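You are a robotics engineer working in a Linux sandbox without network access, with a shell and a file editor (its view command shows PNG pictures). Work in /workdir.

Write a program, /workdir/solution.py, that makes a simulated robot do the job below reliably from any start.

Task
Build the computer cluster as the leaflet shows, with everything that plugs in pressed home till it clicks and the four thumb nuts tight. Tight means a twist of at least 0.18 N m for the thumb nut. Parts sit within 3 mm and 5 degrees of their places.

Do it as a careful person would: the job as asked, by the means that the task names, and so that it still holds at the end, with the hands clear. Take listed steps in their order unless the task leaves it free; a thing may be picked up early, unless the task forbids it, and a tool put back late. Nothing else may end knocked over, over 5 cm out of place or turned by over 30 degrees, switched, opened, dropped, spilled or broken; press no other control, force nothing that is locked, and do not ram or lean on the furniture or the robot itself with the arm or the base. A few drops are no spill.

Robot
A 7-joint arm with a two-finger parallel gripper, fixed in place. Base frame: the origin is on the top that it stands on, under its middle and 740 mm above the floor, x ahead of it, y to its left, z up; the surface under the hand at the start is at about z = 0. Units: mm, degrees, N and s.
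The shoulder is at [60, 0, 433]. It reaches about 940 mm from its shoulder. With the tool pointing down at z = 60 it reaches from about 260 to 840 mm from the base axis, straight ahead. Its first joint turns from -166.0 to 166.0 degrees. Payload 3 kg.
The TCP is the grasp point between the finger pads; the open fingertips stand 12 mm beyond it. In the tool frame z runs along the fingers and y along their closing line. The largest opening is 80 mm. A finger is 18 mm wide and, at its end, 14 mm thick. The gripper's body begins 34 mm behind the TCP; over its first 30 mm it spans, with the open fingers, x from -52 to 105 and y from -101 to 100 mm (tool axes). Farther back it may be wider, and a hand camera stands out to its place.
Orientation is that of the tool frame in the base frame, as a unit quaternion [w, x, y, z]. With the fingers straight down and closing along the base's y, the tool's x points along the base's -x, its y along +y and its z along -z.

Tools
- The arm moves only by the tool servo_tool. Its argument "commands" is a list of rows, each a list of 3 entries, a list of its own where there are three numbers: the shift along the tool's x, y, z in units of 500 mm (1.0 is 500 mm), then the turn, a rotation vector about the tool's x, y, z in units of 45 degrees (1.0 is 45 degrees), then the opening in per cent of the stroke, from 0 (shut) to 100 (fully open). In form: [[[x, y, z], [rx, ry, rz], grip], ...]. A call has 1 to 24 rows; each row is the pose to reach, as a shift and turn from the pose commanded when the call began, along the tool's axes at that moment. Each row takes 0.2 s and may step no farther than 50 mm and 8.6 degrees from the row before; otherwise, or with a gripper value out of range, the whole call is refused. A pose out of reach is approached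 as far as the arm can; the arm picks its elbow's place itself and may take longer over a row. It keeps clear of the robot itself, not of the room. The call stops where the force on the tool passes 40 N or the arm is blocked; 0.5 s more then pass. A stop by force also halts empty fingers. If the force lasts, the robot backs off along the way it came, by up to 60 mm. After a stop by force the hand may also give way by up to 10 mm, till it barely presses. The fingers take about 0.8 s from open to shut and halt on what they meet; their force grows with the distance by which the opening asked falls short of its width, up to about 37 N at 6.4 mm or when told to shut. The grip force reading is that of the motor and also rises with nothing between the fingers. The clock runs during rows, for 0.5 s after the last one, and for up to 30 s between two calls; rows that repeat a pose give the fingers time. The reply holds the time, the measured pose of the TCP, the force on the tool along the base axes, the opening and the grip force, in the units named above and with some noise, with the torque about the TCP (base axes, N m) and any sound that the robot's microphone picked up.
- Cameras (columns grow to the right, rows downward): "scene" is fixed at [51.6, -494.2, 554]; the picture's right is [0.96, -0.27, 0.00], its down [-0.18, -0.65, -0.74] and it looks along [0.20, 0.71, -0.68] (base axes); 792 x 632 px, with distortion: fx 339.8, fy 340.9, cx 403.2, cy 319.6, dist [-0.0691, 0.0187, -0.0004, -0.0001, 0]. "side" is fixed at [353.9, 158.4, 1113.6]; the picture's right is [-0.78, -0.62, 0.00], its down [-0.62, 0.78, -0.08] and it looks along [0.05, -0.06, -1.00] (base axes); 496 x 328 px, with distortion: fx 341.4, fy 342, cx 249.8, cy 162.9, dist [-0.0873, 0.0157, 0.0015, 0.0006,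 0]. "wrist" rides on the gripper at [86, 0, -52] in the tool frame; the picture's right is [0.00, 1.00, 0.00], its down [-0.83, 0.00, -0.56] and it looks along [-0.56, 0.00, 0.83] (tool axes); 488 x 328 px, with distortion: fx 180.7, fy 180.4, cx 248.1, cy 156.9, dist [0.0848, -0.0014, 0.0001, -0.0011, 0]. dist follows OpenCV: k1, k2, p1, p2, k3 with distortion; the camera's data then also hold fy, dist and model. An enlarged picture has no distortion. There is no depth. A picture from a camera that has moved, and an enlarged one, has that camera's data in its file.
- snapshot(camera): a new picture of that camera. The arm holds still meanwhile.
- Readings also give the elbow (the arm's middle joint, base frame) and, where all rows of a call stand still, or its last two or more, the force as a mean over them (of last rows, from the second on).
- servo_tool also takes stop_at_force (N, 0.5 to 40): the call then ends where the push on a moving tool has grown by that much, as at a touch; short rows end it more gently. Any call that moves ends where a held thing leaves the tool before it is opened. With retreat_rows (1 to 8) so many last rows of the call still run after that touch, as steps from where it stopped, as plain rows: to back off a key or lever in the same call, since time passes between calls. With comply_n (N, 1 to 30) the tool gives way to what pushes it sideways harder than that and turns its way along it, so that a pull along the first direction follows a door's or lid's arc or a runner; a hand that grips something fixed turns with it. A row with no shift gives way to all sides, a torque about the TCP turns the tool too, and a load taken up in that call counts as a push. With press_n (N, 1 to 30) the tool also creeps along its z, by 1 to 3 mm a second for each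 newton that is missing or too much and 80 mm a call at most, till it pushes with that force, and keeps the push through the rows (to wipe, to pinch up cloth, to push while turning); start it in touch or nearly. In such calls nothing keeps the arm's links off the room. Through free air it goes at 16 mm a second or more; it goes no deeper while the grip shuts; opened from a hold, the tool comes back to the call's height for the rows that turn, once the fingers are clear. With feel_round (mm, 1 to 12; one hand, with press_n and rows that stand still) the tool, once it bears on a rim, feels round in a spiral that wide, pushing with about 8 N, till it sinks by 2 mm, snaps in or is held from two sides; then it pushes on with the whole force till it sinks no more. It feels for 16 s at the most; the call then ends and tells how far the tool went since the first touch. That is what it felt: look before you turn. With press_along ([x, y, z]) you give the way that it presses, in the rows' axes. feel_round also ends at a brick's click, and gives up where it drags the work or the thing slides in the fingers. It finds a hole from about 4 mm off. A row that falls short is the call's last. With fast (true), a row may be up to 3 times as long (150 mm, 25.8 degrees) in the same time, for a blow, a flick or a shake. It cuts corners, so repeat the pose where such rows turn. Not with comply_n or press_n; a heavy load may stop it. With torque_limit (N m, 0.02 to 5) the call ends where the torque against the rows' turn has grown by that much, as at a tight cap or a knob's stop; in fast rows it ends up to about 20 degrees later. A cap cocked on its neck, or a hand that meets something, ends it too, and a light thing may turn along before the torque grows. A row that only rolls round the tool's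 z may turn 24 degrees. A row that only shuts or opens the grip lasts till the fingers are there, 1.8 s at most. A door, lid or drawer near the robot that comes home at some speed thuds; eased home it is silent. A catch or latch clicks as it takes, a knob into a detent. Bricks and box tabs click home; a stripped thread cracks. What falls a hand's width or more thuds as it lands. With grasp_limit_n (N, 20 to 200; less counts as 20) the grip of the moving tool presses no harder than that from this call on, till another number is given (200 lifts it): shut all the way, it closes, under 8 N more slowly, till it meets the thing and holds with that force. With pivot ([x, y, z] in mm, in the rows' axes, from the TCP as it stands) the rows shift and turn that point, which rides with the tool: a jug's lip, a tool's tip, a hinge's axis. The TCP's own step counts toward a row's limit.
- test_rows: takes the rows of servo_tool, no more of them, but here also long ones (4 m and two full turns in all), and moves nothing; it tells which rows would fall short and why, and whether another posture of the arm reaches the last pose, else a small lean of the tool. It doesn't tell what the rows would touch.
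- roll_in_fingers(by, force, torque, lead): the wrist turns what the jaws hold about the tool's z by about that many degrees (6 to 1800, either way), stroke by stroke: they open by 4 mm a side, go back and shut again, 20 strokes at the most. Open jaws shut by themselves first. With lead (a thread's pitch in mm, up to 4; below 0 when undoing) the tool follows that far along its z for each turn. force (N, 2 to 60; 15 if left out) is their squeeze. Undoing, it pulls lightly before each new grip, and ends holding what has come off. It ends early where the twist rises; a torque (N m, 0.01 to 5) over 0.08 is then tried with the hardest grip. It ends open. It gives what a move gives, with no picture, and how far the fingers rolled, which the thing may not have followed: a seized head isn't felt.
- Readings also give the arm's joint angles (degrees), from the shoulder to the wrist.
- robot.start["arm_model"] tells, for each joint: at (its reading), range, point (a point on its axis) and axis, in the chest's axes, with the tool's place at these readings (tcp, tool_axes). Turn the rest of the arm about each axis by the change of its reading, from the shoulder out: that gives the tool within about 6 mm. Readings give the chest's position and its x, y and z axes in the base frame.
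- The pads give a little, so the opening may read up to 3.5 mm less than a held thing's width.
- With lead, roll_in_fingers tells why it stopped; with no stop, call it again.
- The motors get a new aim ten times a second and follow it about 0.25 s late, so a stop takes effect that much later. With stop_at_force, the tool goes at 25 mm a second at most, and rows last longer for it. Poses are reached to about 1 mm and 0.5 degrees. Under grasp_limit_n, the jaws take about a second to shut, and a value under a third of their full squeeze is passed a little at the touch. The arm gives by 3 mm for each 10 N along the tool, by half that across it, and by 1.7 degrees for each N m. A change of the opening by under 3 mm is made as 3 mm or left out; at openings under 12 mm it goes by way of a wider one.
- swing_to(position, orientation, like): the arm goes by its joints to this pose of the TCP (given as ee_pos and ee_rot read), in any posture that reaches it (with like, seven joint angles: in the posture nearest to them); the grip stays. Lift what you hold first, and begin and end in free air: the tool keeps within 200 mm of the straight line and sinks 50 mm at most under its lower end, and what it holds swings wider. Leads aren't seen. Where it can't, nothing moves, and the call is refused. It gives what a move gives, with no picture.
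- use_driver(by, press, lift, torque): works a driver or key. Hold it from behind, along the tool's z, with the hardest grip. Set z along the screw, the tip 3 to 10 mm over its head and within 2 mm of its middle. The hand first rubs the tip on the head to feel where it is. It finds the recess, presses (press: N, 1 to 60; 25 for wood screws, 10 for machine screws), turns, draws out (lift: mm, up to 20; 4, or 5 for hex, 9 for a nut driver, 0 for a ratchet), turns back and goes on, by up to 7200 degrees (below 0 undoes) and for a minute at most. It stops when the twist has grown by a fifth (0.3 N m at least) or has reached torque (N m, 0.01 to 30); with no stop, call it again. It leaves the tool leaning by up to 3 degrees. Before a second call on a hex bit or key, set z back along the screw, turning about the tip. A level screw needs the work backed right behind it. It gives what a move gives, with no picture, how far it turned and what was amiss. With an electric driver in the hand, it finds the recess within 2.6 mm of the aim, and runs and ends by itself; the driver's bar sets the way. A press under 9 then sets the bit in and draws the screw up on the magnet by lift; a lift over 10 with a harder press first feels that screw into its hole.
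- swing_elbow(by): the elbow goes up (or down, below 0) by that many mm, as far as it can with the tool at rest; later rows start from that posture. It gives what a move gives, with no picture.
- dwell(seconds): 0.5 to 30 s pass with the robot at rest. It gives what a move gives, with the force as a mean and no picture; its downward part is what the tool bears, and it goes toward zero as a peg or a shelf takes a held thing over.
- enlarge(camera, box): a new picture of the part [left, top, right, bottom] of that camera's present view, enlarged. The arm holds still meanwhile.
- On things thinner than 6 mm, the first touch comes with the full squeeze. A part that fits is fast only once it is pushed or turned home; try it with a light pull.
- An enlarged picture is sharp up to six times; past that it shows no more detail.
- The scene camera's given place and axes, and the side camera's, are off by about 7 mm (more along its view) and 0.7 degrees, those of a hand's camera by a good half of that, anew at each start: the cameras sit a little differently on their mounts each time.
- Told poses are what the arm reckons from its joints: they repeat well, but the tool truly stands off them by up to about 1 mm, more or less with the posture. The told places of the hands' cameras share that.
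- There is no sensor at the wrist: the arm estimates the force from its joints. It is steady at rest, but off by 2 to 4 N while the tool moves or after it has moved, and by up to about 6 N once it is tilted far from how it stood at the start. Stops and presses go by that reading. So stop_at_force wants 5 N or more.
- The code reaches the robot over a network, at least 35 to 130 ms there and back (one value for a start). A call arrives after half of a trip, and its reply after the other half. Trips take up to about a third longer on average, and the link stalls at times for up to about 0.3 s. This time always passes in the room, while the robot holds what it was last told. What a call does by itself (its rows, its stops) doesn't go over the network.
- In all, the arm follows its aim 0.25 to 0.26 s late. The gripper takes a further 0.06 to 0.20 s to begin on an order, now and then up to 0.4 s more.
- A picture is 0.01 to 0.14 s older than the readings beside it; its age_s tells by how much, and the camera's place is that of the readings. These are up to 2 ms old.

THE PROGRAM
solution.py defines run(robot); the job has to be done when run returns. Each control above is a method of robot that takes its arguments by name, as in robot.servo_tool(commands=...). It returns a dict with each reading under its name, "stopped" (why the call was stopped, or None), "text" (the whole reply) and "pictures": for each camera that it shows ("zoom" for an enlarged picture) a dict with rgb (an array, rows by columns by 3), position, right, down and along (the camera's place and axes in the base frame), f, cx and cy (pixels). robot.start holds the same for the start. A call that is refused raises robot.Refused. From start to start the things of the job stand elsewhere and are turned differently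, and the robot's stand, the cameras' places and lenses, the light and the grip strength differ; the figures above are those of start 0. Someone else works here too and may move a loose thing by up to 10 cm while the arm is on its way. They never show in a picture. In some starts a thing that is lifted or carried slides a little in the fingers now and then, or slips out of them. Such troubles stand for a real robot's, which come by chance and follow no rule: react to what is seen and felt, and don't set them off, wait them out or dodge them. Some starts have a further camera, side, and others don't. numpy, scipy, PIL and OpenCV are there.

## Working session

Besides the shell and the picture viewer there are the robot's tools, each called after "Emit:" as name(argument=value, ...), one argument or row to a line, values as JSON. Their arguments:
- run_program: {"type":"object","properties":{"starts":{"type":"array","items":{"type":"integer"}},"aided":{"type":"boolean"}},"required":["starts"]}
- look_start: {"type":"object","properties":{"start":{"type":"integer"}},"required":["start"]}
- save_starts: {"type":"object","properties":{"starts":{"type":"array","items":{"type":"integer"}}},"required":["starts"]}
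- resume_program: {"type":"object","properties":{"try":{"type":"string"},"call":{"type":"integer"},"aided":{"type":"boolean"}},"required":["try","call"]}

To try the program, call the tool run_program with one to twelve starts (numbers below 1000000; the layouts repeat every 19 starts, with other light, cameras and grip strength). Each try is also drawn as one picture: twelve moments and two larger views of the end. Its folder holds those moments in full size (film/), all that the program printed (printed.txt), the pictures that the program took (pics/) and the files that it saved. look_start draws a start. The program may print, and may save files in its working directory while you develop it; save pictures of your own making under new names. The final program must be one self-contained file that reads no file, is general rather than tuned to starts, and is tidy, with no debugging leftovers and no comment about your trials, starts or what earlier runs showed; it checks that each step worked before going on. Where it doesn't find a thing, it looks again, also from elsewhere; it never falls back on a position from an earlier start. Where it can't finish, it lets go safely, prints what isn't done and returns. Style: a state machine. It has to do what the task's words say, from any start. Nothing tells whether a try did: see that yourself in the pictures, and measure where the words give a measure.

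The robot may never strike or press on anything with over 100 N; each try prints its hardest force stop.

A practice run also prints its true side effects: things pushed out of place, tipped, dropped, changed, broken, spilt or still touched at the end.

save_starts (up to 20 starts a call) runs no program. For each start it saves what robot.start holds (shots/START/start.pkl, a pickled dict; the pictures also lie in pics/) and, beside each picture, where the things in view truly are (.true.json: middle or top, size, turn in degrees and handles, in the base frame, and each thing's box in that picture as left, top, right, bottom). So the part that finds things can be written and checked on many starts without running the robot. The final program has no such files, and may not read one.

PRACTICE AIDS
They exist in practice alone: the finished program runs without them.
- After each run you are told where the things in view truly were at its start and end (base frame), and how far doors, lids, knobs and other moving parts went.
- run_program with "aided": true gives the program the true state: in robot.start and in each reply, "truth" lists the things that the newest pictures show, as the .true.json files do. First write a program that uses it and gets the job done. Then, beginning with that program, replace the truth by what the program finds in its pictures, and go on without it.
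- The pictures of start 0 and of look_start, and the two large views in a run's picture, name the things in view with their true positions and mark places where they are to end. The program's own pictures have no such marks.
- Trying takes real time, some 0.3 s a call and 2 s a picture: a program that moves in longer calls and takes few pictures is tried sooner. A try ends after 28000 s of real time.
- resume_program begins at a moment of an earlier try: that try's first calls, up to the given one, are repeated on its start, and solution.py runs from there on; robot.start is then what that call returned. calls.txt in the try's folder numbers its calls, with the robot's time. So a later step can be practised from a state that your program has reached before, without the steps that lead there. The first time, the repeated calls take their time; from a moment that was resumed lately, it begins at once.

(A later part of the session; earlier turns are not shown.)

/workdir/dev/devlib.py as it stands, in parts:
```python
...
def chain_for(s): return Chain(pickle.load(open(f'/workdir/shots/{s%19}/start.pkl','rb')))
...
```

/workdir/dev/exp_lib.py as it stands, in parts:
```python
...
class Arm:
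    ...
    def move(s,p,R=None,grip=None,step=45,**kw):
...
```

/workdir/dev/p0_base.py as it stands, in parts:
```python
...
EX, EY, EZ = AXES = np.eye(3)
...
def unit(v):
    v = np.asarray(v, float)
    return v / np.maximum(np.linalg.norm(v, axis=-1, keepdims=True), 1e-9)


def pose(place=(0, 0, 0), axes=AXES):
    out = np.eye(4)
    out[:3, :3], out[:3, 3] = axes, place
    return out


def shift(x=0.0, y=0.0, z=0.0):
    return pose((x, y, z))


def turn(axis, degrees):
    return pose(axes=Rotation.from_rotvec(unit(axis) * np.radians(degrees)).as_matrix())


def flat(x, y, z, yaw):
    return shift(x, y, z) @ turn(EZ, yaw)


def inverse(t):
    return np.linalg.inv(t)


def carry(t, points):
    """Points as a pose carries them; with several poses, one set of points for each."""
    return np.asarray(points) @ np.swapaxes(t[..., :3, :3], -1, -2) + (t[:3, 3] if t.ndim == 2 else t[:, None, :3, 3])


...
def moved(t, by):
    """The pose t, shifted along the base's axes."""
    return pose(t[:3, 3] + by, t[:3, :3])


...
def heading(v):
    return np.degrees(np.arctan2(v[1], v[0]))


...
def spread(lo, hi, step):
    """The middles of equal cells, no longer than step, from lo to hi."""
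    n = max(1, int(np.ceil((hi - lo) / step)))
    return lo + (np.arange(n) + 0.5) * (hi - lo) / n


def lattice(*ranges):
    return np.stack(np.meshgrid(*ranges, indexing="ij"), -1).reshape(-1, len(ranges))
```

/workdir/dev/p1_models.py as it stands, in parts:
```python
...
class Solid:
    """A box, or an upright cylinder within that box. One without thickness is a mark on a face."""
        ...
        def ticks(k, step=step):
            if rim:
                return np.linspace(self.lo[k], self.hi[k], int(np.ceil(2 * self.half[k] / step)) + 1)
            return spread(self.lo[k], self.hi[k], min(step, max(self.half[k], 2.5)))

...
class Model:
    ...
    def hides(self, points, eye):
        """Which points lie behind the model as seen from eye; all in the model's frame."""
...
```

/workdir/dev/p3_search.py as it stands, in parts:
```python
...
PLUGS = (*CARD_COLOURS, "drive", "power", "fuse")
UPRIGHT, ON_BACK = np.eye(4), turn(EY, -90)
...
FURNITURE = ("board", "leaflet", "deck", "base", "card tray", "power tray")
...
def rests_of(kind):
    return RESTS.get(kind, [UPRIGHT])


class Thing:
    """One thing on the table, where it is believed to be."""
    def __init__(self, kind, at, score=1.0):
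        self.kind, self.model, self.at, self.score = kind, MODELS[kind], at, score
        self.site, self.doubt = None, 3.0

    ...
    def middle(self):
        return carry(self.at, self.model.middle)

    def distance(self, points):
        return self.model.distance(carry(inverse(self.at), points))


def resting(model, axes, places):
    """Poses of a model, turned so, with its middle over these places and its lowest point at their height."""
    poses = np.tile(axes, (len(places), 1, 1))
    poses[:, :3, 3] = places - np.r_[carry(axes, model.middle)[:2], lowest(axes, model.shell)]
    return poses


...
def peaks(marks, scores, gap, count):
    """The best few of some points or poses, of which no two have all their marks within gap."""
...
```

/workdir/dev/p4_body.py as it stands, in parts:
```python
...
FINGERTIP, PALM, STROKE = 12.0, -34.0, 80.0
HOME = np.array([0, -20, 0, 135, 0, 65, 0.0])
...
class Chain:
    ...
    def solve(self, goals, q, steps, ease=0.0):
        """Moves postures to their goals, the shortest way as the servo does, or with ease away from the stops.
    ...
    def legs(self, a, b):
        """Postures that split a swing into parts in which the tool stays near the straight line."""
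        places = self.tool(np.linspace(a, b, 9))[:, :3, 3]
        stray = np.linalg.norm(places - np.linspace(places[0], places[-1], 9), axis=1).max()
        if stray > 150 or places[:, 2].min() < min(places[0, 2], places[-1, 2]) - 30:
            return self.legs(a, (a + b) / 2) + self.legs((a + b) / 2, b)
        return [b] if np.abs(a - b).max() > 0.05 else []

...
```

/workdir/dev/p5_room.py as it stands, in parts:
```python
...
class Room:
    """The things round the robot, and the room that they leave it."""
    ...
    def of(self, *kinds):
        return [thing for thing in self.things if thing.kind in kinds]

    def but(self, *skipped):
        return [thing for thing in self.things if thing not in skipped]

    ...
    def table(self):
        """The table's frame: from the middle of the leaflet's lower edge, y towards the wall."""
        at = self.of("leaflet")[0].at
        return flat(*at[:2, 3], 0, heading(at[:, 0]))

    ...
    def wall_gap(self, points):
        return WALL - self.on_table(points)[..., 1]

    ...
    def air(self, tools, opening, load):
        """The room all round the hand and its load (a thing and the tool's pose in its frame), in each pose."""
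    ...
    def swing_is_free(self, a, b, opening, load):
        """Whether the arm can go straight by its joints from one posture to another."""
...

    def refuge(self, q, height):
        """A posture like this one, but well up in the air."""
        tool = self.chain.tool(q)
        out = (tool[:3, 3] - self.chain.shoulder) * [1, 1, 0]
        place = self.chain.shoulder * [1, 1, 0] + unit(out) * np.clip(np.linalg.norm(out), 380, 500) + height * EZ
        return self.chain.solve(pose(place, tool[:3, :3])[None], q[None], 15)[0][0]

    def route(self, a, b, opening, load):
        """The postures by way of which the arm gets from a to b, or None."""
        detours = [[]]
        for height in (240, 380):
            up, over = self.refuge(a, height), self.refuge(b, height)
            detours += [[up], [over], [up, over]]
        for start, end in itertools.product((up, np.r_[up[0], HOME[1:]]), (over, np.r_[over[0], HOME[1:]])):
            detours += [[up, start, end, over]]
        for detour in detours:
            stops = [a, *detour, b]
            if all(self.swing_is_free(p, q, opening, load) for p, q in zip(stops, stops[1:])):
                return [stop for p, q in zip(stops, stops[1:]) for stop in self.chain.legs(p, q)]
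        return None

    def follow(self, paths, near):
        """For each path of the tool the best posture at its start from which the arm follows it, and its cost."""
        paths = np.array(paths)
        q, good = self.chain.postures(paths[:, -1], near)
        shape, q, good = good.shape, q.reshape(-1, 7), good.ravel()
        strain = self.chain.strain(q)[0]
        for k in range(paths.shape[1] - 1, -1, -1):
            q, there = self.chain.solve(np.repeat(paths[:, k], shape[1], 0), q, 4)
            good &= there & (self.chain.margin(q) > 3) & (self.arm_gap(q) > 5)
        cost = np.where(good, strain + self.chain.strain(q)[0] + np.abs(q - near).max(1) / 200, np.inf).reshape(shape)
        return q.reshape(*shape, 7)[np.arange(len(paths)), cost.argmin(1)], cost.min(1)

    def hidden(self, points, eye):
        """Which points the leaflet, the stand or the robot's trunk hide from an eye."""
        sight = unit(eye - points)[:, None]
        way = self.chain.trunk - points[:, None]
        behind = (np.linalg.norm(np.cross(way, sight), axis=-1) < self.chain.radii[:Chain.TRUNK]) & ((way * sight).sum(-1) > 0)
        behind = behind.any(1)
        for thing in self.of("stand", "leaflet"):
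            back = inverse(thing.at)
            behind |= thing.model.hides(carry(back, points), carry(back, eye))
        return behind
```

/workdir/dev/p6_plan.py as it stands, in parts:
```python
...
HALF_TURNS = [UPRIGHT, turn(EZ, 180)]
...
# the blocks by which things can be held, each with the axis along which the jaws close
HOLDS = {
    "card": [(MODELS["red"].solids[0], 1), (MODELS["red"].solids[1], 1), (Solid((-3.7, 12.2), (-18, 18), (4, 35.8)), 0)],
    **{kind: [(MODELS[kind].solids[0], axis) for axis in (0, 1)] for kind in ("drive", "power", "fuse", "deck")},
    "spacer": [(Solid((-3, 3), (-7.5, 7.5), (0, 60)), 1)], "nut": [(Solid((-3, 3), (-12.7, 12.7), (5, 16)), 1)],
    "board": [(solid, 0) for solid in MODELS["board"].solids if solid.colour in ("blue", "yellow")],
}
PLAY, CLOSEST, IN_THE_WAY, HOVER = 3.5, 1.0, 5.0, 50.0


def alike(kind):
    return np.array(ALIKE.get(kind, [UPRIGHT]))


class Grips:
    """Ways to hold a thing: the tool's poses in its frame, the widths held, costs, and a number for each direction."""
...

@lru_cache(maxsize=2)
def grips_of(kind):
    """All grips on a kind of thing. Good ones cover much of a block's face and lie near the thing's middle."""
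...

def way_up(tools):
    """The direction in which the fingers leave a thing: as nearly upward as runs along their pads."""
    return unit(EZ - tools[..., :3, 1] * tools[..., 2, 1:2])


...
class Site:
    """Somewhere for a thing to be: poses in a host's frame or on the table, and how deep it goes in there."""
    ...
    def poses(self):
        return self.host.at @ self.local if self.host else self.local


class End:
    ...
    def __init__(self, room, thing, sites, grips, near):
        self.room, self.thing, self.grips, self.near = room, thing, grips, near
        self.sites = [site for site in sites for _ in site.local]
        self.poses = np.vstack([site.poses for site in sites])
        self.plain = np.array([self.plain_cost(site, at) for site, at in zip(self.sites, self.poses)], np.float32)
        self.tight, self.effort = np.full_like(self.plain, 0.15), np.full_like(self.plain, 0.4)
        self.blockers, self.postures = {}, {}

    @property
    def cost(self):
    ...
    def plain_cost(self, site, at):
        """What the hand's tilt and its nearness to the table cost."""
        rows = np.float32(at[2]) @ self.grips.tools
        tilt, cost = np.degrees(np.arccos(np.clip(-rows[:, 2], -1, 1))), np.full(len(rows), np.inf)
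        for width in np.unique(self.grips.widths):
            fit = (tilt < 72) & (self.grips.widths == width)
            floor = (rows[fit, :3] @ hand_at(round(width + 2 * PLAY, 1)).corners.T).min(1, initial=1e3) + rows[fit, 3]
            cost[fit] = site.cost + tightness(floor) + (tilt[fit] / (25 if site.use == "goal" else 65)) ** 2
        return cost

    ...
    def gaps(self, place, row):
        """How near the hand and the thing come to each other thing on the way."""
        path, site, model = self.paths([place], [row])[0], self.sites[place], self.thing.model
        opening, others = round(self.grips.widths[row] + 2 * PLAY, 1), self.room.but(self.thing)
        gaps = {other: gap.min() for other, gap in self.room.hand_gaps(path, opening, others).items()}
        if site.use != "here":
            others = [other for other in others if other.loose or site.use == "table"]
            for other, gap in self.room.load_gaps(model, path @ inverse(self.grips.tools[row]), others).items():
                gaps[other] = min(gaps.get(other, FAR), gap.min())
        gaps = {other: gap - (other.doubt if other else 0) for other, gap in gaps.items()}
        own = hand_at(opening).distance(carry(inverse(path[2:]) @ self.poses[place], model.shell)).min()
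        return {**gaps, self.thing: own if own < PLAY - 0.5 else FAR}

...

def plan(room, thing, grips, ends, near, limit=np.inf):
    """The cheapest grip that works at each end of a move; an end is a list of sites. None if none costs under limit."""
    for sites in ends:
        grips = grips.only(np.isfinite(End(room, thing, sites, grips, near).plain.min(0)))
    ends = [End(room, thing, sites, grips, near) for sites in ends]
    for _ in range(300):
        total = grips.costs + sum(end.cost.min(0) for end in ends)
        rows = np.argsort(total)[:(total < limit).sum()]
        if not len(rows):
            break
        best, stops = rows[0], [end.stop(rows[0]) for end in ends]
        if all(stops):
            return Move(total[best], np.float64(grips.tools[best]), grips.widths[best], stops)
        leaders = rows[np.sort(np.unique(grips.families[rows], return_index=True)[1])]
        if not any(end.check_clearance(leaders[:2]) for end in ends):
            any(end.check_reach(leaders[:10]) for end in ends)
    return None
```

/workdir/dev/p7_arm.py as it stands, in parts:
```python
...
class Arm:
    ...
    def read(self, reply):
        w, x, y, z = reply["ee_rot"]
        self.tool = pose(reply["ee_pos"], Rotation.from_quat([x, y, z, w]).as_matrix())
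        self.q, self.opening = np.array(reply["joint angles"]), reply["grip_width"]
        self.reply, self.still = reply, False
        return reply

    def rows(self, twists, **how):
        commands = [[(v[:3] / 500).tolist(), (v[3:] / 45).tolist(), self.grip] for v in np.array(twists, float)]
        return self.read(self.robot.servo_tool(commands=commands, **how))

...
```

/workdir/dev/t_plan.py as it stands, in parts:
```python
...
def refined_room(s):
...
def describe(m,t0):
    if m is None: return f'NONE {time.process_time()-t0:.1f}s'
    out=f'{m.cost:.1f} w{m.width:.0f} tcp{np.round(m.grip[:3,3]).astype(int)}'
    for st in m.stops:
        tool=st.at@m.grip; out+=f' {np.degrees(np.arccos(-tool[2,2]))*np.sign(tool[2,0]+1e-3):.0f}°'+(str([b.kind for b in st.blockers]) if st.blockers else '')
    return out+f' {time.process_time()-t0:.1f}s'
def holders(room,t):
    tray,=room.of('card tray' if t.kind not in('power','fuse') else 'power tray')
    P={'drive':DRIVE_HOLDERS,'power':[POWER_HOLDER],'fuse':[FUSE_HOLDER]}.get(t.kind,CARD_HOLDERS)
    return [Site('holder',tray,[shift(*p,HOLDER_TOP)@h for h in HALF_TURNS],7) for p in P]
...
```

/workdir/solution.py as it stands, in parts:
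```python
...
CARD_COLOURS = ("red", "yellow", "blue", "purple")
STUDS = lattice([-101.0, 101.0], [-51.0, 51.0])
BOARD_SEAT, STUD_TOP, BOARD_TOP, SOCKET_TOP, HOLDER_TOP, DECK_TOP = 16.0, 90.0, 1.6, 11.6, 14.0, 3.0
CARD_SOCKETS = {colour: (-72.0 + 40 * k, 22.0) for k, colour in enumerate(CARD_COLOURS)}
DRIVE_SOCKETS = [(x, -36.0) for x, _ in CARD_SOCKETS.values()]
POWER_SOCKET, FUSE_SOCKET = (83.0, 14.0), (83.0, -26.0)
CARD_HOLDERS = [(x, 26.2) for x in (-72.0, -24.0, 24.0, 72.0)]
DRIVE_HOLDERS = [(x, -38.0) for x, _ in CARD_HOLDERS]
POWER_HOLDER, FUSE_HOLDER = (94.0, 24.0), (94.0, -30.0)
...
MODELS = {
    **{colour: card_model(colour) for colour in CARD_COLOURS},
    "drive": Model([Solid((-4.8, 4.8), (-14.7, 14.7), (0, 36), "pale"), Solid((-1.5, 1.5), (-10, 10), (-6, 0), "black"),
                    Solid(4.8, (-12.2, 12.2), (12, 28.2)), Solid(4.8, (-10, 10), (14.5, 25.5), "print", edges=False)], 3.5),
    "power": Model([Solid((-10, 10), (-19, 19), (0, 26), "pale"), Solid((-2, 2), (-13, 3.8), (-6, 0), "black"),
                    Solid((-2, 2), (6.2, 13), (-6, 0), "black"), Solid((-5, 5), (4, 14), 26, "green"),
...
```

```bash
cd /workdir/dev; python3 - <<'E'
s=open('p6_plan.py').read()
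a=s.index('@lru_cache(maxsize=2)'); b=s.index('def way_up')
new='''def grips_of(kind, ends):
    """The grips on a kind of thing that come from above at each end of a move.

    Good ones cover much of a block's face and lie near the thing's middle.
    """
    pad, found = lattice(spread(-9, 9, 2.5), [0], spread(-5.5, FINGERTIP, 2.5)), []
    ups = [np.vstack([site.poses[:, 2, :3] for site in sites]) for sites in ends]
    for (block, axis), tilt in itertools.product(HOLDS["card" if kind in CARD_COLOURS else kind], range(0, 360, 5)):
        frame, half = pose(block.middle, np.roll(AXES, axis - 1, 0)), np.roll(block.half, 1 - axis)
        hand = frame @ turn(EY, tilt)
        if max((up @ hand[:3, 2]).min() for up in ups) > -np.cos(np.radians(STEEPEST)):
            continue
        across, along = (spread(-end - 11, end + 11, np.clip(end / 7, 0.7, 2.5)) for end in half[::2])
        places = lattice(across, [0], along)
        points = places[:, None] + carry(turn(EY, tilt), pad)
        touch = (0.5 + (half - np.abs(points))[..., ::2] / 2.4).clip(0, 1).prod(-1)
        area = touch.mean(1) * 18 * 17.5
        centres = np.einsum("np,npa->na", touch, points) / (touch.sum(1, keepdims=True) + 1e-6)
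        lever = np.linalg.norm(carry(frame, centres) - MODELS[kind].middle, axis=1)
        astray = np.linalg.norm(centres - points.mean(1), axis=1)
        cost, good = 60 / (area + 1) + (lever / 30) ** 2 + (astray / 14) ** 2, area > 14
        for side in HALF_TURNS:
            tools = np.tile(np.float32(hand @ side), (good.sum(), 1, 1))
            tools[:, :3, 3] = carry(frame, places[good])
            found.append((tools, np.full(len(tools), 2 * half[1]), cost[good], np.full(len(tools), len(found))))
    return Grips(*map(np.concatenate, zip(*found))) if found else None


'''
s=s[:a]+new+s[b:]
s=s.replace("PLAY, CLOSEST, IN_THE_WAY, HOVER = 3.5, 1.0, 5.0, 50.0","PLAY, CLOSEST, IN_THE_WAY, HOVER, STEEPEST = 3.5, 1.0, 5.0, 50.0, 68.0")
s=s.replace("(tilt < 72)","(tilt < STEEPEST)")
s=s.replace('''def plan(room, thing, grips, ends, near, limit=np.inf):''','''def plan(room, thing, ends, near, limit=np.inf, grips=None):''')
s=s.replace('''    for sites in ends:
        grips = grips.only''','''    grips = all(ends) and (grips or grips_of(thing.kind, ends))
    if not grips:
        return None
    for sites in ends:
        grips = grips.only''')
s+='''def holders(room, thing):
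    """The empty holders for a plug-in part."""
    places = {"drive": DRIVE_HOLDERS, "power": [POWER_HOLDER], "fuse": [FUSE_HOLDER]}.get(thing.kind, CARD_HOLDERS)
    return [Site("holder", tray, [shift(*place, HOLDER_TOP) @ side for side in HALF_TURNS], 7, 2.5)
            for tray in room.of("power tray" if len(places) == 1 else "card tray") for place in places if thing.kind in PLUGS]


def free_spots(room, thing, cost=0.0):
    """Sites on the bare table where a thing is easy to take again: its top towards the robot, if it lies."""
    places = room.places(25, 40 + thing.model.radius)
    out = (places - room.chain.shoulder) * [1, 1, 0]
    marks = places + 10 * EZ - np.multiply.outer([0, 70], unit(out))
    space = np.min([other.distance(marks + height * EZ).min(0) for other in room.but(thing) for height in (0, 70)], axis=0)
    space = np.minimum(space, room.wall_gap(places) - 100) - thing.model.radius
    worth = 10 + np.minimum(space, 90) / 20 - np.abs(np.linalg.norm(out, axis=1) - 480) / 120
    worth -= np.linalg.norm(places - thing.middle, axis=1) / 500
    rests = [rest for k, rest in enumerate(rests_of(thing.kind)) if k == 0 or abs(rest[2, 2]) < 0.5]
    yaws = (-50, 0, 50) if thing.kind not in FURNITURE else (0, 90, 180, 270)
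    return [Site("table", None, [resting(thing.model, turn(EZ, heading(-out[k]) - heading(rest[:, 2]) + yaw) @ rest, places[[k]])[0]
                                 for yaw in yaws], cost=cost + 2.5 * (rest is not rests[0]))
            for k in peaks(places[:, None], worth * (space > 10), 150, 2) for rest in rests]


def next_move(room, thing, goals, near, grips=None):
    """The move that gets a thing on its way to one of the goals: there, into a holder or to a better spot.

    Without goals it only gets out of the way. With grips it is in the hand already.
    """
    start = [] if grips else [[Site("here", None, thing.at @ alike(thing.kind))]]
    detour = (6 if thing.kind in PLUGS else 3.5) + 2 * thing.moves
    best = None
    for sites in (lambda: goals, lambda: holders(room, thing) if goals and not thing.site else [],
                  lambda: free_spots(room, thing, detour if goals else 0)):
        limit = best.cost if best else np.inf
        if limit > detour or not best or sites() and sites()[0].cost < limit:
            best = plan(room, thing, start + [sites()], near, limit, grips) or best
    return best


'''
open('p6_plan.py','w').write(s)
s=open('p3_search.py').read()
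s=s.replace("self.site, self.doubt = None, 3.0","self.site, self.doubt, self.moves = None, 3.0, 0")
open('p3_search.py','w').write(s)
s=open('p5_room.py').read()
a=s.index('    def route('); b=s.index('    def follow(')
s=s[:a]+'''    def route(self, a, b, opening, load):
        """The postures by way of which the arm gets from a to b, or None."""
        def free(i, k):
            return self.swing_is_free(stops[i], stops[k], opening, load)

        stops = [a, b]
        if free(0, 1):
            return self.chain.legs(a, b)
        stops, ways = self.refuges(a) + self.refuges(b)[::-1], [[0]]
        for way in ways:
            for k in range(len(stops) - 1, way[-1], -1):
                if all(k != known[-1] for known in ways) and free(way[-1], k):
                    ways.append(way + [k])
                    if k == len(stops) - 1:
                        return [q for i, k in zip(ways[-1], ways[-1][1:]) for q in self.chain.legs(stops[i], stops[k])]
        return None

'''+s[b:]
a=s.index('    def refuge('); b=s.index('    def route(')
s=s[:a]+'''    def refuges(self, q):
        """This posture and others like it, ever farther out in the free air."""
        tool, axis = self.chain.tool(q), self.chain.shoulder * [1, 1, 0]
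        out = (tool[:3, 3] - axis) * [1, 1, 0]
        place = axis + unit(out) * np.clip(np.linalg.norm(out), 380, 500)
        goals = [moved(tool, 70 * EZ), pose(place + 240 * EZ, tool[:3, :3]), pose(place + 380 * EZ, tool[:3, :3])]
        found = self.chain.solve(np.array(goals), np.tile(q, (3, 1)), 15)[0]
        return [q, *found, np.r_[found[-1, 0], HOME[1:]]]

'''+s[b:]
s=s.replace('''    def hidden(self, points, eye):''','''    def over(self, thing):
        """The loose things that lie on a thing."""
        back, found = inverse(thing.at), []
        for other in self.but(thing):
            if other.loose and thing.distance(other.middle) < other.model.radius + 20:
                points = carry(other.at, other.model.shell)
                points = points[thing.distance(points) > 1]
                above = [thing.model.hides(carry(back, points + aside), carry(back, thing.middle - 1e5 * EZ))
                         for aside in 1.5 * lattice([-1, 1], [-1, 1], [0])]
                found += [other] * int(np.all(above, axis=0).sum() > 2)
        return found

    def hidden(self, points, eye):''')
open('p5_room.py','w').write(s)
E
cat > t_sim.py <<'E'
from t_plan import *
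def steps(room):
    base,=room.of('base'); board,=room.of('board')
    side=min(HALF_TURNS,key=lambda h:-(base.at@h)[:3,1]@room.table[:3,1])
    sock=lambda kind,p:(kind,Site('goal',board,shift(*p,SOCKET_TOP)@alike(kind),7))
    return [[('board',Site('goal',base,[side@shift(z=BOARD_SEAT)],STUD_TOP-BOARD_SEAT))],[sock(c,p) for c,p in CARD_SOCKETS.items()],[sock('drive',p) for p in DRIVE_SOCKETS],
      [sock('power',POWER_SOCKET),sock('fuse',FUSE_SOCKET)],[('spacer',Site('goal',base,shift(*p,17.6)@alike('spacer'),72.4)) for p in STUDS],
      [('deck',Site('goal',base,shift(z=77.6)@alike('deck'),12.4))],[('nut',Site('goal',base,shift(*p,80.6)@alike('nut'),9.4)) for p in STUDS]]
def simulate(room,name,verbose):
    q=HOME; n=0; T0=time.process_time(); worst=[]
    for step in steps(room):
        step=list(step)
        while step:
            todo=[t for t in room.of(*{k for k,_ in step}) if t.loose]
            if not todo: print(name,'missing',[k for k,_ in step]); break
            t=min(todo,key=lambda t:(t.site is None,len(room.over(t)),t.kind=='fuse',-t.moves,-t.middle[2])); chain=[]; t0=time.process_time()
            while True:
                goals=[s for k,s in step if k==t.kind]
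                over=[o for o in room.over(t) if o not in chain]
                if not over:
                    m=next_move(room,t,goals,q)
                    if m is None: break
                    over=[b for st in m.stops for b in st.blockers]
                    if not over: break
                if over[0] in chain: m=None; break
                chain.append(t); t=over[0]
            if m is None or n>70: print(name,'STUCK',t.kind,t.middle.round(),[c.kind for c in chain]); room.things.remove(t); continue
            a,b=m.stops; t.at=a.at; r1=room.route(q,a.q,m.width+7,None); r2=room.route(a.q,b.q,m.width,(t,m.grip)); q=b.q; n+=1
            line=f"{name} {t.kind} {t.middle.round()[:2]} -> {b.site.use} {describe(m._replace(cost=m.cost-b.site.cost),t0)} {r1 and len(r1)} {r2 and len(r2)} {[c.kind for c in chain] or ''}"
            if verbose or r1 is None or r2 is None or m.cost-b.site.cost>4.5 or b.site.use=='table': print(line,flush=True)
            t.at=b.at; t.site=b.site if b.site.use!='table' else None; t.moves+=b.site.use=='table'
            step=[(k,s) for k,s in step if s is not b.site]
    print(name,'moves',n,f'{time.process_time()-T0:.0f}s')
if __name__=='__main__':
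    for s in map(int,sys.argv[2:]): simulate(refined_room(s),s,sys.argv[1]=='v')
E
python3 t_sim.py v 4
```

```text
4 drive [281. 606.] -> table 1.9 w29 tcp[12  0 19] -3° 5° 0.9s 2 1 ['board']
4 board [248. 664.] -> goal 1.4 w13 tcp[ 8  5 17] -5° -5° 0.8s 1 2 
4 yellow [488. 677.] -> table 1.9 w44 tcp[17  0 17] 24° 15° 3.0s 1 1 
4 yellow [200. 700.] -> goal 5.3 w44 tcp[18  0 29] 55° -35° 0.9s 4 2 
4 blue [482. 508.] -> table 1.5 w44 tcp[17  0 19] 3° 0° 1.1s 2 1 
4 blue [200. 700.] -> goal 5.1 w44 tcp[18  0 29] 55° -35° 0.8s 2 2 
4 STUCK purple [530. 674.   8.] []
4 red [367. 765.] -> goal 6.3 w44 tcp[18  0 36] 55° -35° 1.3s 2 2 
4 missing ['purple']
4 drive [ 75. 525.] -> holder 4.3 w29 tcp[12  0 31] -25° 65° 1.7s 2 2 
4 drive [364. 697.] -> goal 1.2 w29 tcp[ 0  0 19] 0° 0° 1.9s 2 2 
4 drive [474. 579.] -> table 3.0 w29 tcp[13  0 29] 7° -10° 1.0s 2 1 
4 drive [ 75. 525.] -> holder 4.2 w29 tcp[12  0 31] -25° 65° 1.4s 1 2 
4 drive [364. 697.] -> goal 1.2 w10 tcp[ 0  6 29] 5° 5° 1.6s 2 2 
4 drive [439. 417.] -> table 1.7 w29 tcp[12  0 17] 2° 0° 1.1s 2 2 
4 drive [ 75. 525.] -> holder 4.1 w29 tcp[12  0 31] -25° 65° 1.2s 1 2 
4 drive [364. 697.] -> goal 1.4 w10 tcp[ 0  8 29] 5° 5° 1.5s 2 2 
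4 drive [171. 352.] -> holder 4.6 w29 tcp[13  0 31] -25° 65° 1.2s 2 2 
4 drive [364. 697.] -> goal 1.4 w10 tcp[ 0  2 34] 5° 5° 1.5s 2 2 
4 power [560.  67.] -> holder 2.9 w38 tcp[12  0 24] -24° 65° 1.0s 2 2 
4 power [422. -26.] -> goal 1.2 w20 tcp[ 0  1 24] 0° 0° 1.3s 2 2 
4 fuse [ 349. -132.] -> table 3.2 w18 tcp[12  0  6] -0° 0° 1.1s 3 1 
4 fuse [ 500. -175.] -> holder 6.9 w18 tcp[13  0 13] 50° -40° 1.1s 2 2 
4 fuse [368. -27.] -> table 3.5 w7 tcp[ 0 -9 18] -40° 50° 5.4s 2 2 
4 fuse [ 500. -175.] -> holder 3.5 w7 tcp[ 0 -9 18] 50° -40° 1.1s [] 2 
4 fuse [368. -27.] -> table 3.5 w7 tcp[ 0 -9 18] -40° 50° 5.3s 1 6 
4 fuse [ 500. -175.] -> holder 3.5 w7 tcp[ 0 -9 18] 50° -40° 1.2s [] 4 
4 fuse [368. -27.] -> table 3.5 w7 tcp[ 0 -9 18] -40° 50° 6.0s 1 6 
4 fuse [ 500. -175.] -> holder 3.5 w7 tcp[ 0 -9 18] 50° -40° 1.6s [] 4 
4 fuse [368. -27.] -> table 3.5 w7 tcp[ 0 -9 18] -40° 50° 6.0s 1 6 
4 fuse [ 500. -175.] -> holder 3.5 w7 tcp[ 0 -9 18] 50° -40° 1.7s [] 4 
4 fuse [368. -27.] -> table 3.5 w7 tcp[ 0 -9 18] -40° 50° 5.0s 1 6 
4 fuse [ 500. -175.] -> holder 3.5 w7 tcp[ 0 -9 18] 50° -40° 1.6s [] 4 
4 fuse [368. -27.] -> table 3.5 w7 tcp[ 0 -9 18] -40° 50° 6.3s 1 6 
4 fuse [ 500. -175.] -> holder 3.5 w7 tcp[ 0 -9 18] 50° -40° 1.7s [] 4 
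4 fuse [368. -27.] -> table 3.5 w7 tcp[ 0 -9 18] -40° 50° 6.3s 1 6 
4 fuse [ 500. -175.] -> holder 3.5 w7 tcp[ 0 -9 18] 50° -40° 1.6s [] 4 
4 fuse [368. -27.] -> table 3.5 w7 tcp[ 0 -9 18] -40° 50° 6.0s 1 6 
4 fuse [ 500. -175.] -> holder 3.5 w7 tcp[ 0 -9 18] 50° -40° 1.7s [] 4 
4 fuse [368. -27.] -> table 3.5 w7 tcp[ 0 -9 18] -40° 50° 4.6s 1 6 
4 fuse [ 500. -175.] -> holder 3.5 w7 tcp[ 0 -9 18] 50° -40° 1.0s [] 4 
4 fuse [368. -27.] -> table 3.5 w7 tcp[ 0 -9 18] -40° 50° 5.4s 1 6 
4 fuse [ 500. -175.] -> holder 3.5 w7 tcp[ 0 -9 18] 50° -40° 1.6s [] 4 
4 fuse [368. -27.] -> table 3.5 w7 tcp[ 0 -9 18] -40° 50° 5.6s 1 6 
4 fuse [ 500. -175.] -> holder 3.5 w7 tcp[ 0 -9 18] 50° -40° 1.5s [] 4 
4 fuse [368. -27.] -> table 3.5 w7 tcp[ 0 -9 18] -40° 50° 5.5s 1 6 
4 fuse [ 500. -175.] -> holder 3.5 w7 tcp[ 0 -9 18] 50° -40° 1.6s [] 4 
4 fuse [368. -27.] -> table 3.5 w7 tcp[ 0 -9 18] -40° 50° 5.9s 1 6 
4 fuse [ 500. -175.] -> holder 3.5 w7 tcp[ 0 -9 18] 50° -40° 1.4s [] 4 
4 fuse [368. -27.] -> table 3.5 w7 tcp[ 0 -9 18] -40° 50° 5.0s 1 6 
4 fuse [ 500. -175.] -> holder 3.5 w7 tcp[ 0 -9 18] 50° -40° 1.6s [] 4 
4 fuse [368. -27.] -> table 3.5 w7 tcp[ 0 -9 18] -40° 50° 5.6s 1 6 
4 fuse [ 500. -175.] -> holder 3.5 w7 tcp[ 0 -9 18] 50° -40° 1.6s [] 4 
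4 fuse [368. -27.] -> table 3.5 w7 tcp[ 0 -9 18] -40° 50° 5.4s 1 6 
4 fuse [ 500. -175.] -> holder 3.5 w7 tcp[ 0 -9 18] 50° -40° 1.5s [] 4 
4 fuse [368. -27.] -> table 3.5 w7 tcp[ 0 -9 18] -40° 50° 4.6s 1 6 
4 fuse [ 500. -175.] -> holder 3.5 w7 tcp[ 0 -9 18] 50° -40° 1.5s [] 4 
4 fuse [368. -27.] -> table 3.5 w7 tcp[ 0 -9 18] -40° 50° 5.8s 1 6 
4 fuse [ 500. -175.] -> holder 3.5 w7 tcp[ 0 -9 18] 50° -40° 1.7s [] 4 
4 fuse [368. -27.] -> table 3.5 w7 tcp[ 0 -9 18] -40° 50° 5.7s 1 6 
4 fuse [ 500. -175.] -> holder 3.5 w7 tcp[ 0 -9 18] 50° -40° 1.6s [] 4 
4 fuse [368. -27.] -> table 3.5 w7 tcp[ 0 -9 18] -40° 50° 6.0s 1 6 
4 fuse [ 500. -175.] -> holder 3.5 w7 tcp[ 0 -9 18] 50° -40° 1.6s [] 4 
4 fuse [368. -27.] -> table 3.5 w7 tcp[ 0 -9 18] -40° 50° 5.4s 1 6 
4 fuse [ 500. -175.] -> holder 3.5 w7 tcp[ 0 -9 18] 50° -40° 1.5s [] 4 
4 fuse [368. -27.] -> table 3.5 w7 tcp[ 0 -9 18] -40° 50° 4.5s 1 6 
4 fuse [ 500. -175.] -> holder 3.5 w7 tcp[ 0 -9 18] 50° -40° 1.4s [] 4 
4 fuse [368. -27.] -> table 3.5 w7 tcp[ 0 -9 18] -40° 50° 4.8s 1 6 
4 fuse [ 500. -175.] -> holder 3.5 w7 tcp[ 0 -9 18] 50° -40° 1.1s [] 4 
4 fuse [368. -27.] -> table 3.5 w7 tcp[ 0 -9 18] -40° 50° 4.9s 1 6 
4 fuse [ 500. -175.] -> holder 3.5 w7 tcp[ 0 -9 18] 50° -40° 1.1s [] 4 
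4 fuse [368. -27.] -> table 3.5 w7 tcp[ 0 -9 18] -40° 50° 3.7s 1 6 
4 fuse [ 500. -175.] -> holder 3.5 w7 tcp[ 0 -9 18] 50° -40° 1.0s [] 4 
4 STUCK fuse [368. -27.  17.] []
4 missing ['fuse']
4 STUCK spacer [414. 159.  34.] []
4 STUCK spacer [ 291. -174.   30.] []
4 STUCK spacer [481. 121.  30.] []
4 STUCK spacer [492. 208.  29.] []
4 missing ['spacer', 'spacer', 'spacer', 'spacer']
4 STUCK deck [236.  84.  12.] []
4 missing ['deck']
4 STUCK nut [438. 270.   8.] []
4 STUCK nut [482. 161.   8.] []
4 STUCK nut [267. -94.   8.] []
4 STUCK nut [409. 336.   8.] []
4 missing ['nut', 'nut', 'nut', 'nut']
4 moves 71 347s
```

```bash
cd /workdir/dev; python3 - <<'E'
s=open('p6_plan.py').read()
old=s[s.index("        across, along = (spread(-end - 11"):s.index("        points = places[:, None] + carry(turn(EY, tilt), pad)")]
new='''        tip, ticks = carry(turn(EY, tilt), [(-9, 0, FINGERTIP), (9, 0, FINGERTIP)]), []
        for k in (0, 2):  # from where the fingertips nearly reach the block's far side
            way, step = np.sign(tip[:, k].sum()), np.clip(half[k] / 4, 1.2, 3.5)
            deepest = half[k] - 1.6 - (way * tip[:, k]).max() if abs(tip[:, k].mean()) > 5 and half[k] > 3 else 0
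            ticks.append((way or 1) * deepest + step * np.arange(-24, 25))
        places = lattice(ticks[0], [0], ticks[1])
        places = places[(np.abs(places) < half + 12).all(1)]
'''
s=s.replace(old,new)
old=s[s.index("HOLDS = {"):s.index("PLAY, CLOSEST")]
new='''HOLDS = {
    "card": [(MODELS["red"].solids[0], 1), (MODELS["red"].solids[0], 2), (MODELS["red"].solids[1], 1),
             (Solid((-3.7, 12.2), (-18, 18), (4, 35.8)), 0)],
    **{kind: [(body, 0), (body, 1), (Solid((tab.lo[0], tab.hi[0]), (-8, 8), (tab.lo[2], body.hi[2])), 2)]
       for kind in ("drive", "power", "fuse") for body, tab in [MODELS[kind].solids[:2]]},
    "spacer": [(Solid((-3, 3), (-7.5, 7.5), (0, 60)), 1)], "nut": [(Solid((-3, 3), (-12.7, 12.7), (5, 16)), 1)],
    "board": [(solid, 0) for solid in MODELS["board"].solids if solid.colour in ("blue", "yellow")],
    "deck": [(MODELS["deck"].solids[0], axis) for axis in (0, 1)],
}
'''
s=s.replace(old,new)
s=s.replace("(25 if site.use","(17 if site.use")
s=s.replace('''        self.blockers, self.postures = {}, {}
''','''        self.blockers, self.postures = {}, {}
        self.others = [other for other in room.but(thing) if other.distance(self.poses[:, :3, 3]).min() < 200]
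''')
s=s.replace("opening, others = round(self.grips.widths[row] + 2 * PLAY, 1), self.room.but(self.thing)","opening, others = round(self.grips.widths[row] + 2 * PLAY, 1), self.others")
open('p6_plan.py','w').write(s)
s=open('t_sim.py').read()
s=s.replace("n>70","n>48")
open('t_sim.py','w').write(s)
E
python3 -m cProfile -o /tmp/p t_sim.py v 4; python3 -c "
import pstats; pstats.Stats('/tmp/p').sort_stats('cumtime').print_stats(22)" | cut -c1-150 | tail -24
```

```text
4 drive [281. 606.] -> table 1.9 w29 tcp[12  0 15] -8° 0° 0.8s 2 1 ['board']
4 board [248. 664.] -> goal 1.3 w13 tcp[ 8  4 18] 0° 0° 0.6s 1 2 
4 yellow [488. 677.] -> table 2.0 w44 tcp[19  0 18] 24° 15° 3.8s 1 1 
4 yellow [200. 700.] -> holder 3.0 w44 tcp[19  0 29] -30° 60° 1.4s 2 2 
4 yellow [428. 693.] -> goal 1.1 w16 tcp[ 4  0 22] -5° -5° 1.0s 2 2 
4 blue [482. 508.] -> table 1.2 w44 tcp[16  0 18] 3° 0° 1.0s 2 1 
4 blue [200. 700.] -> holder 3.2 w44 tcp[18  0 27] 50° -40° 1.4s 4 3 
4 blue [428. 645.] -> goal 1.3 w16 tcp[ 4  0 35] 0° 0° 3.4s 2 2 
4 purple [530. 674.] -> table 2.6 w36 tcp[19 10 18] -17° -15° 1.8s 2 1 
4 purple [200. 700.] -> holder 3.1 w44 tcp[19  0 29] -30° 60° 1.4s 2 2 
4 purple [428. 693.] -> goal 1.7 w16 tcp[ 4  0 35] 0° 0° 3.7s 2 2 
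4 red [367. 765.] -> holder 3.6 w44 tcp[19  0 27] 45° -45° 2.0s 2 4 
4 red [429. 597.] -> goal 1.3 w16 tcp[ 4  0 35] 0° 0° 3.4s 2 2 
4 drive [ 75. 525.] -> holder 4.3 w29 tcp[11  0 32] -25° 65° 1.5s 2 2 
4 drive [364. 697.] -> goal 1.3 w10 tcp[ 0  7 28] 5° 5° 1.1s 2 2 
4 drive [474. 579.] -> table 3.0 w29 tcp[13  0 29] 3° -15° 0.8s 2 2 
4 drive [ 75. 525.] -> holder 4.3 w29 tcp[11  0 32] -25° 65° 1.3s 1 2 
4 drive [364. 697.] -> goal 1.3 w10 tcp[ 0  7 28] 5° 5° 1.0s 2 2 
4 drive [439. 417.] -> table 1.7 w29 tcp[12  0 15] 2° 0° 0.8s 2 2 
4 drive [ 75. 525.] -> holder 4.2 w29 tcp[11  0 32] -25° 65° 0.8s 1 2 
4 drive [364. 697.] -> goal 1.4 w10 tcp[ 0 -4 35] 0° 0° 0.9s 2 2 
4 drive [171. 352.] -> holder 4.6 w29 tcp[14  0 24] 50° -40° 0.9s 2 2 
4 drive [364. 649.] -> goal 1.2 w10 tcp[ 0 -4 35] 0° 0° 0.8s 2 2 
4 power [560.  67.] -> holder 3.1 w38 tcp[11  0 21] -24° 65° 0.8s 2 3 
4 power [422. -26.] -> goal 1.6 w38 tcp[-5  0 24] 5° 5° 1.8s 2 2 
4 fuse [ 349. -132.] -> table 3.3 w18 tcp[11  0  5] -0° 0° 1.1s 3 1 
4 fuse [ 500. -175.] -> holder 6.9 w18 tcp[-13   0  13] 50° -40° 1.2s 2 2 
4 fuse [368. -27.] -> table 3.6 w7 tcp[ 0  9 18] -40° 50° 3.1s 2 2 
4 fuse [ 500. -175.] -> holder 3.5 w7 tcp[ 0 -9 18] 50° -40° 0.9s [] 2 
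4 fuse [368. -27.] -> table 3.5 w7 tcp[ 0  9 18] -40° 50° 2.8s 1 6 
4 fuse [ 500. -175.] -> holder 3.5 w7 tcp[ 0 -9 18] 50° -40° 1.1s [] 4 
4 fuse [368. -27.] -> table 3.5 w7 tcp[ 0  9 18] -40° 50° 2.6s 1 6 
4 fuse [ 500. -175.] -> holder 3.5 w7 tcp[ 0 -9 18] 50° -40° 1.1s [] 4 
4 fuse [368. -27.] -> table 3.5 w7 tcp[ 0  9 18] -40° 50° 3.8s 1 6 
4 fuse [ 500. -175.] -> holder 3.5 w7 tcp[ 0 -9 18] 50° -40° 1.6s [] 4 
4 fuse [368. -27.] -> table 3.5 w7 tcp[ 0  9 18] -40° 50° 3.8s 1 6 
4 fuse [ 500. -175.] -> holder 3.5 w7 tcp[ 0 -9 18] 50° -40° 1.6s [] 4 
4 fuse [368. -27.] -> table 3.5 w7 tcp[ 0  9 18] -40° 50° 3.9s 1 6 
4 fuse [ 500. -175.] -> holder 3.5 w7 tcp[ 0 -9 18] 50° -40° 1.6s [] 4 
4 fuse [368. -27.] -> table 3.5 w7 tcp[ 0  9 18] -40° 50° 3.9s 1 6 
4 fuse [ 500. -175.] -> holder 3.5 w7 tcp[ 0 -9 18] 50° -40° 1.6s [] 4 
4 fuse [368. -27.] -> table 3.5 w7 tcp[ 0  9 18] -40° 50° 2.3s 1 6 
4 fuse [ 500. -175.] -> holder 3.5 w7 tcp[ 0 -9 18] 50° -40° 0.9s [] 4 
4 fuse [368. -27.] -> table 3.5 w7 tcp[ 0  9 18] -40° 50° 2.1s 1 6 
4 fuse [ 500. -175.] -> holder 3.5 w7 tcp[ 0 -9 18] 50° -40° 0.9s [] 4 
4 fuse [368. -27.] -> table 3.5 w7 tcp[ 0  9 18] -40° 50° 2.4s 1 6 
4 fuse [ 500. -175.] -> holder 3.5 w7 tcp[ 0 -9 18] 50° -40° 0.9s [] 4 
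4 fuse [368. -27.] -> table 3.5 w7 tcp[ 0  9 18] -40° 50° 2.3s 1 6 
4 fuse [ 500. -175.] -> holder 3.5 w7 tcp[ 0 -9 18] 50° -40° 1.0s [] 4 
4 STUCK fuse [368. -27.  17.] []
4 missing ['fuse']
4 STUCK spacer [414. 159.  34.] []
4 STUCK spacer [ 291. -174.   30.] []
4 STUCK spacer [481. 121.  30.] []
4 STUCK spacer [492. 208.  29.] []
4 missing ['spacer', 'spacer', 'spacer', 'spacer']
4 STUCK deck [236.  84.  12.] []
4 missing ['deck']
4 STUCK nut [438. 270.   8.] []
4 STUCK nut [482. 161.   8.] []
4 STUCK nut [267. -94.   8.] []
4 STUCK nut [409. 336.   8.] []
4 missing ['nut', 'nut', 'nut', 'nut']
4 moves 49 149s
    522/1    0.008    0.000  150.374  150.374 {built-in method builtins.exec}
        1    0.000    0.000  150.374  150.374 t_sim.py:1(<module>)
        1    0.006    0.006  149.481  149.481 t_sim.py:9(simulate)
       59    0.014    0.000  141.186    2.393 /workdir/dev/p6_plan.py:215(next_move)
      129    1.138    0.009  136.844    1.061 /workdir/dev/p6_plan.py:170(plan)
23113/22411    0.042    0.000   85.018    0.004 {built-in method builtins.any}
    20764    0.068    0.000   72.264    0.003 /workdir/dev/p6_plan.py:187(<genexpr>)
    11828    1.492    0.000   72.197    0.006 /workdir/dev/p6_plan.py:135(check_clearance)
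    16437    0.581    0.000   60.851    0.004 /workdir/dev/p6_plan.py:122(gaps)
    17389    5.089    0.000   56.043    0.003 /workdir/dev/p5_room.py:45(hand_gaps)
  2948082   28.943    0.000   28.943    0.000 {method 'reduce' of 'numpy.ufunc' objects}
   101166    0.215    0.000   24.787    0.000 /workdir/dev/p3_search.py:32(distance)
    48257   24.307    0.001   24.307    0.001 /workdir/dev/p6_plan.py:100(cost)
   112059    0.668    0.000   21.497    0.000 /workdir/dev/p4_body.py:44(distance)
   101182    6.959    0.000   20.440    0.000 /workdir/dev/p1_models.py:89(distance)
   672354   13.951    0.000   18.354    0.000 /workdir/dev/p4_body.py:11(distance)
    25468    0.343    0.000   12.822    0.001 {built-in method builtins.sum}
      650    0.003    0.000   12.725    0.020 /workdir/dev/p6_plan.py:188(<genexpr>)
      371    0.054    0.000   12.722    0.034 /workdir/dev/p6_plan.py:149(check_reach)
      279    0.033    0.000   12.616    0.045 /workdir/dev/p5_room.py:131(follow)
     1808    2.510    0.001   11.971    0.007 /workdir/dev/p4_body.py:108(solve)
      111    3.769    0.034   11.915    0.107 /workdir/dev/p6_plan.py:35(grips_of)
```

```bash
cd /workdir/dev; cat > /tmp/d.py <<'E'
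import sys; sys.path.insert(0,'/workdir/dev')
from t_sim import *
room=Room(chain_for(4)); base=Thing('base',flat(450,0,0,-90)); board=Thing('board',base.at@shift(z=16)); room.things+=[base,board]; board.site=Site('goal',base,[UPRIGHT])
def put(k,p):
    t=Thing(k,board.at@shift(*p,SOCKET_TOP)); t.site=board.site; room.things.append(t); return t
for c,p in CARD_SOCKETS.items(): put(c,p)
for p in DRIVE_SOCKETS: put('drive',p)
def study(kind,p):
    for t in room.things: t.doubt=0
    t=Thing(kind,UPRIGHT); sites=[Site('goal',board,[shift(*p,SOCKET_TOP)],7)]; g=grips_of(kind,[sites]); E=End(room,t,sites,g,HOME)
    tool=E.poses[0]@g.tools; tilt=np.degrees(np.arccos(-tool[:,2,2].clip(-1,1))); rows=np.flatnonzero((tilt<26)&(g.costs<1.6)&(g.families%2==0)); res=[]
    for r in rows[::max(1,len(rows)//1500)]:
        G=E.gaps(0,r); k=min(G,key=G.get); res.append((G[k],g.widths[r],g.tools[r][:3,3].round(1),g.tools[r][:3,2].round(2),g.costs[r].round(2),{getattr(o,'kind',o):round(float(v),1) for o,v in G.items() if v<5}))
    print(kind,len(rows))
    for w in np.unique(g.widths):
        for x in sorted([x for x in res if x[1]==w],key=lambda x:-x[0])[:4]: print('  ',*x[1:])
study('fuse',FUSE_SOCKET); study('power',POWER_SOCKET)
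pw=put('power',POWER_SOCKET); study('fuse',FUSE_SOCKET); room.things.remove(pw); put('fuse',FUSE_SOCKET); study('power',POWER_SOCKET)
E
python3 /tmp/d.py
```

```text
fuse 3310
   6.8 [ 0.   2.3 21.7] [ 0. -0. -1.] 1.46 {'base': 2.4, 'drive': 0.8}
   6.8 [ 0.   4.6 21.5] [ 0.   -0.17 -0.98] 1.54 {'purple': 2.4, 'drive': 0.8}
   6.8 [ 0.   6.9 20.4] [ 0.   -0.26 -0.97] 1.42 {'purple': 2.3, 'drive': 0.7}
   6.8 [ 0.   4.6 20.8] [ 0.   -0.34 -0.94] 1.3 {'base': 0.6, 'blue': 3.7, 'purple': 2.3, 'drive': 0.8}
   18.4 [-3.6  0.  16.6] [ 0.17  0.   -0.98] 1.27 {'base': 3.3, 'board': 3.7}
   18.4 [-3.6  0.  17.1] [ 0.26  0.   -0.97] 1.37 {'board': 3.7, 'yellow': 3.0, 'purple': 3.2, 'drive': 3.1}
   18.4 [-1.2  0.  17.1] [ 0.26  0.   -0.97] 1.25 {'base': 4.2, 'board': 3.0, 'yellow': 3.0, 'drive': 4.5}
   18.4 [-6.   0.  16.6] [ 0.17  0.   -0.98] 1.42 {'base': 4.4, 'board': 4.2, 'purple': 2.8}
power 2912
   20.0 [  0.  -24.5  21.6] [ 0.    0.17 -0.98] 1.54 {'base': -2.6, 'purple': -2.3, 'drive': -2.0}
   20.0 [  0.  -21.   26.8] [ 0. -0. -1.] 1.3 {'purple': -3.0, 'drive': 4.4}
   20.0 [  0.  -21.   24.3] [ 0.    0.09 -1.  ] 1.09 {'base': 2.0, 'purple': -3.1, 'drive': 3.2}
   20.0 [  0.  -21.   27.6] [ 0.    0.09 -1.  ] 1.34 {'purple': -3.1, 'drive': 3.6}
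   38.0 [-5.   0.  34.2] [ 0.09  0.   -1.  ] 1.42 {}
   38.0 [-5.   0.  31.5] [ 0.17  0.   -0.98] 0.92 {}
   38.0 [-5.   0.  30.9] [ 0.09  0.   -1.  ] 0.86 {}
   38.0 [-2.5  0.  34.2] [ 0.09  0.   -1.  ] 1.24 {}
fuse 3310
   6.8 [ 0.   2.3 21.7] [ 0. -0. -1.] 1.46 {'base': 2.4, 'drive': 0.8}
   6.8 [ 0.   4.6 21.5] [ 0.   -0.17 -0.98] 1.54 {'purple': 2.4, 'drive': 0.8}
   6.8 [ 0.   6.9 20.4] [ 0.   -0.26 -0.97] 1.42 {'purple': 2.3, 'drive': 0.7, 'power': 2.3}
   6.8 [ 0.   4.6 20.8] [ 0.   -0.34 -0.94] 1.3 {'base': 0.6, 'blue': 3.7, 'purple': 2.3, 'drive': 0.8, 'power': 3.7}
   18.4 [ 0.   0.  16.8] [ 0.  0. -1.] 1.21 {'base': -8.1, 'board': 4.9, 'power': -7.8}
   18.4 [-3.6  0.  18.5] [ 0.  0. -1.] 1.58 {'base': -4.2, 'power': -8.2}
   18.4 [-3.6  0.  15.2] [ 0.  0. -1.] 1.05 {'base': -5.7, 'board': 3.2, 'power': -8.3}
   18.4 [-7.2  0.  16. ] [ 0.09  0.   -1.  ] 1.5 {'base': 2.1, 'board': 3.9, 'purple': 3.4, 'power': -8.3}
power 2912
   20.0 [  0.  -24.5  21.6] [ 0.    0.17 -0.98] 1.54 {'base': -2.6, 'purple': -2.3, 'drive': -2.0}
   20.0 [  0.  -21.   26.8] [ 0. -0. -1.] 1.3 {'purple': -3.0, 'drive': 4.4}
   20.0 [  0.  -21.   24.3] [ 0.    0.09 -1.  ] 1.09 {'base': 2.0, 'purple': -3.1, 'drive': 3.2}
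   20.0 [  0.  -21.   27.6] [ 0.    0.09 -1.  ] 1.34 {'purple': -3.1, 'drive': 3.6}
   38.0 [-5.   0.  34.2] [ 0.09  0.   -1.  ] 1.42 {}
   38.0 [-2.5  0.  34.2] [ 0.09  0.   -1.  ] 1.24 {}
   38.0 [-5.   0.  31.5] [ 0.17  0.   -0.98] 0.92 {}
   38.0 [-5.   0.  32.1] [ 0.26  0.   -0.97] 0.97 {}
```

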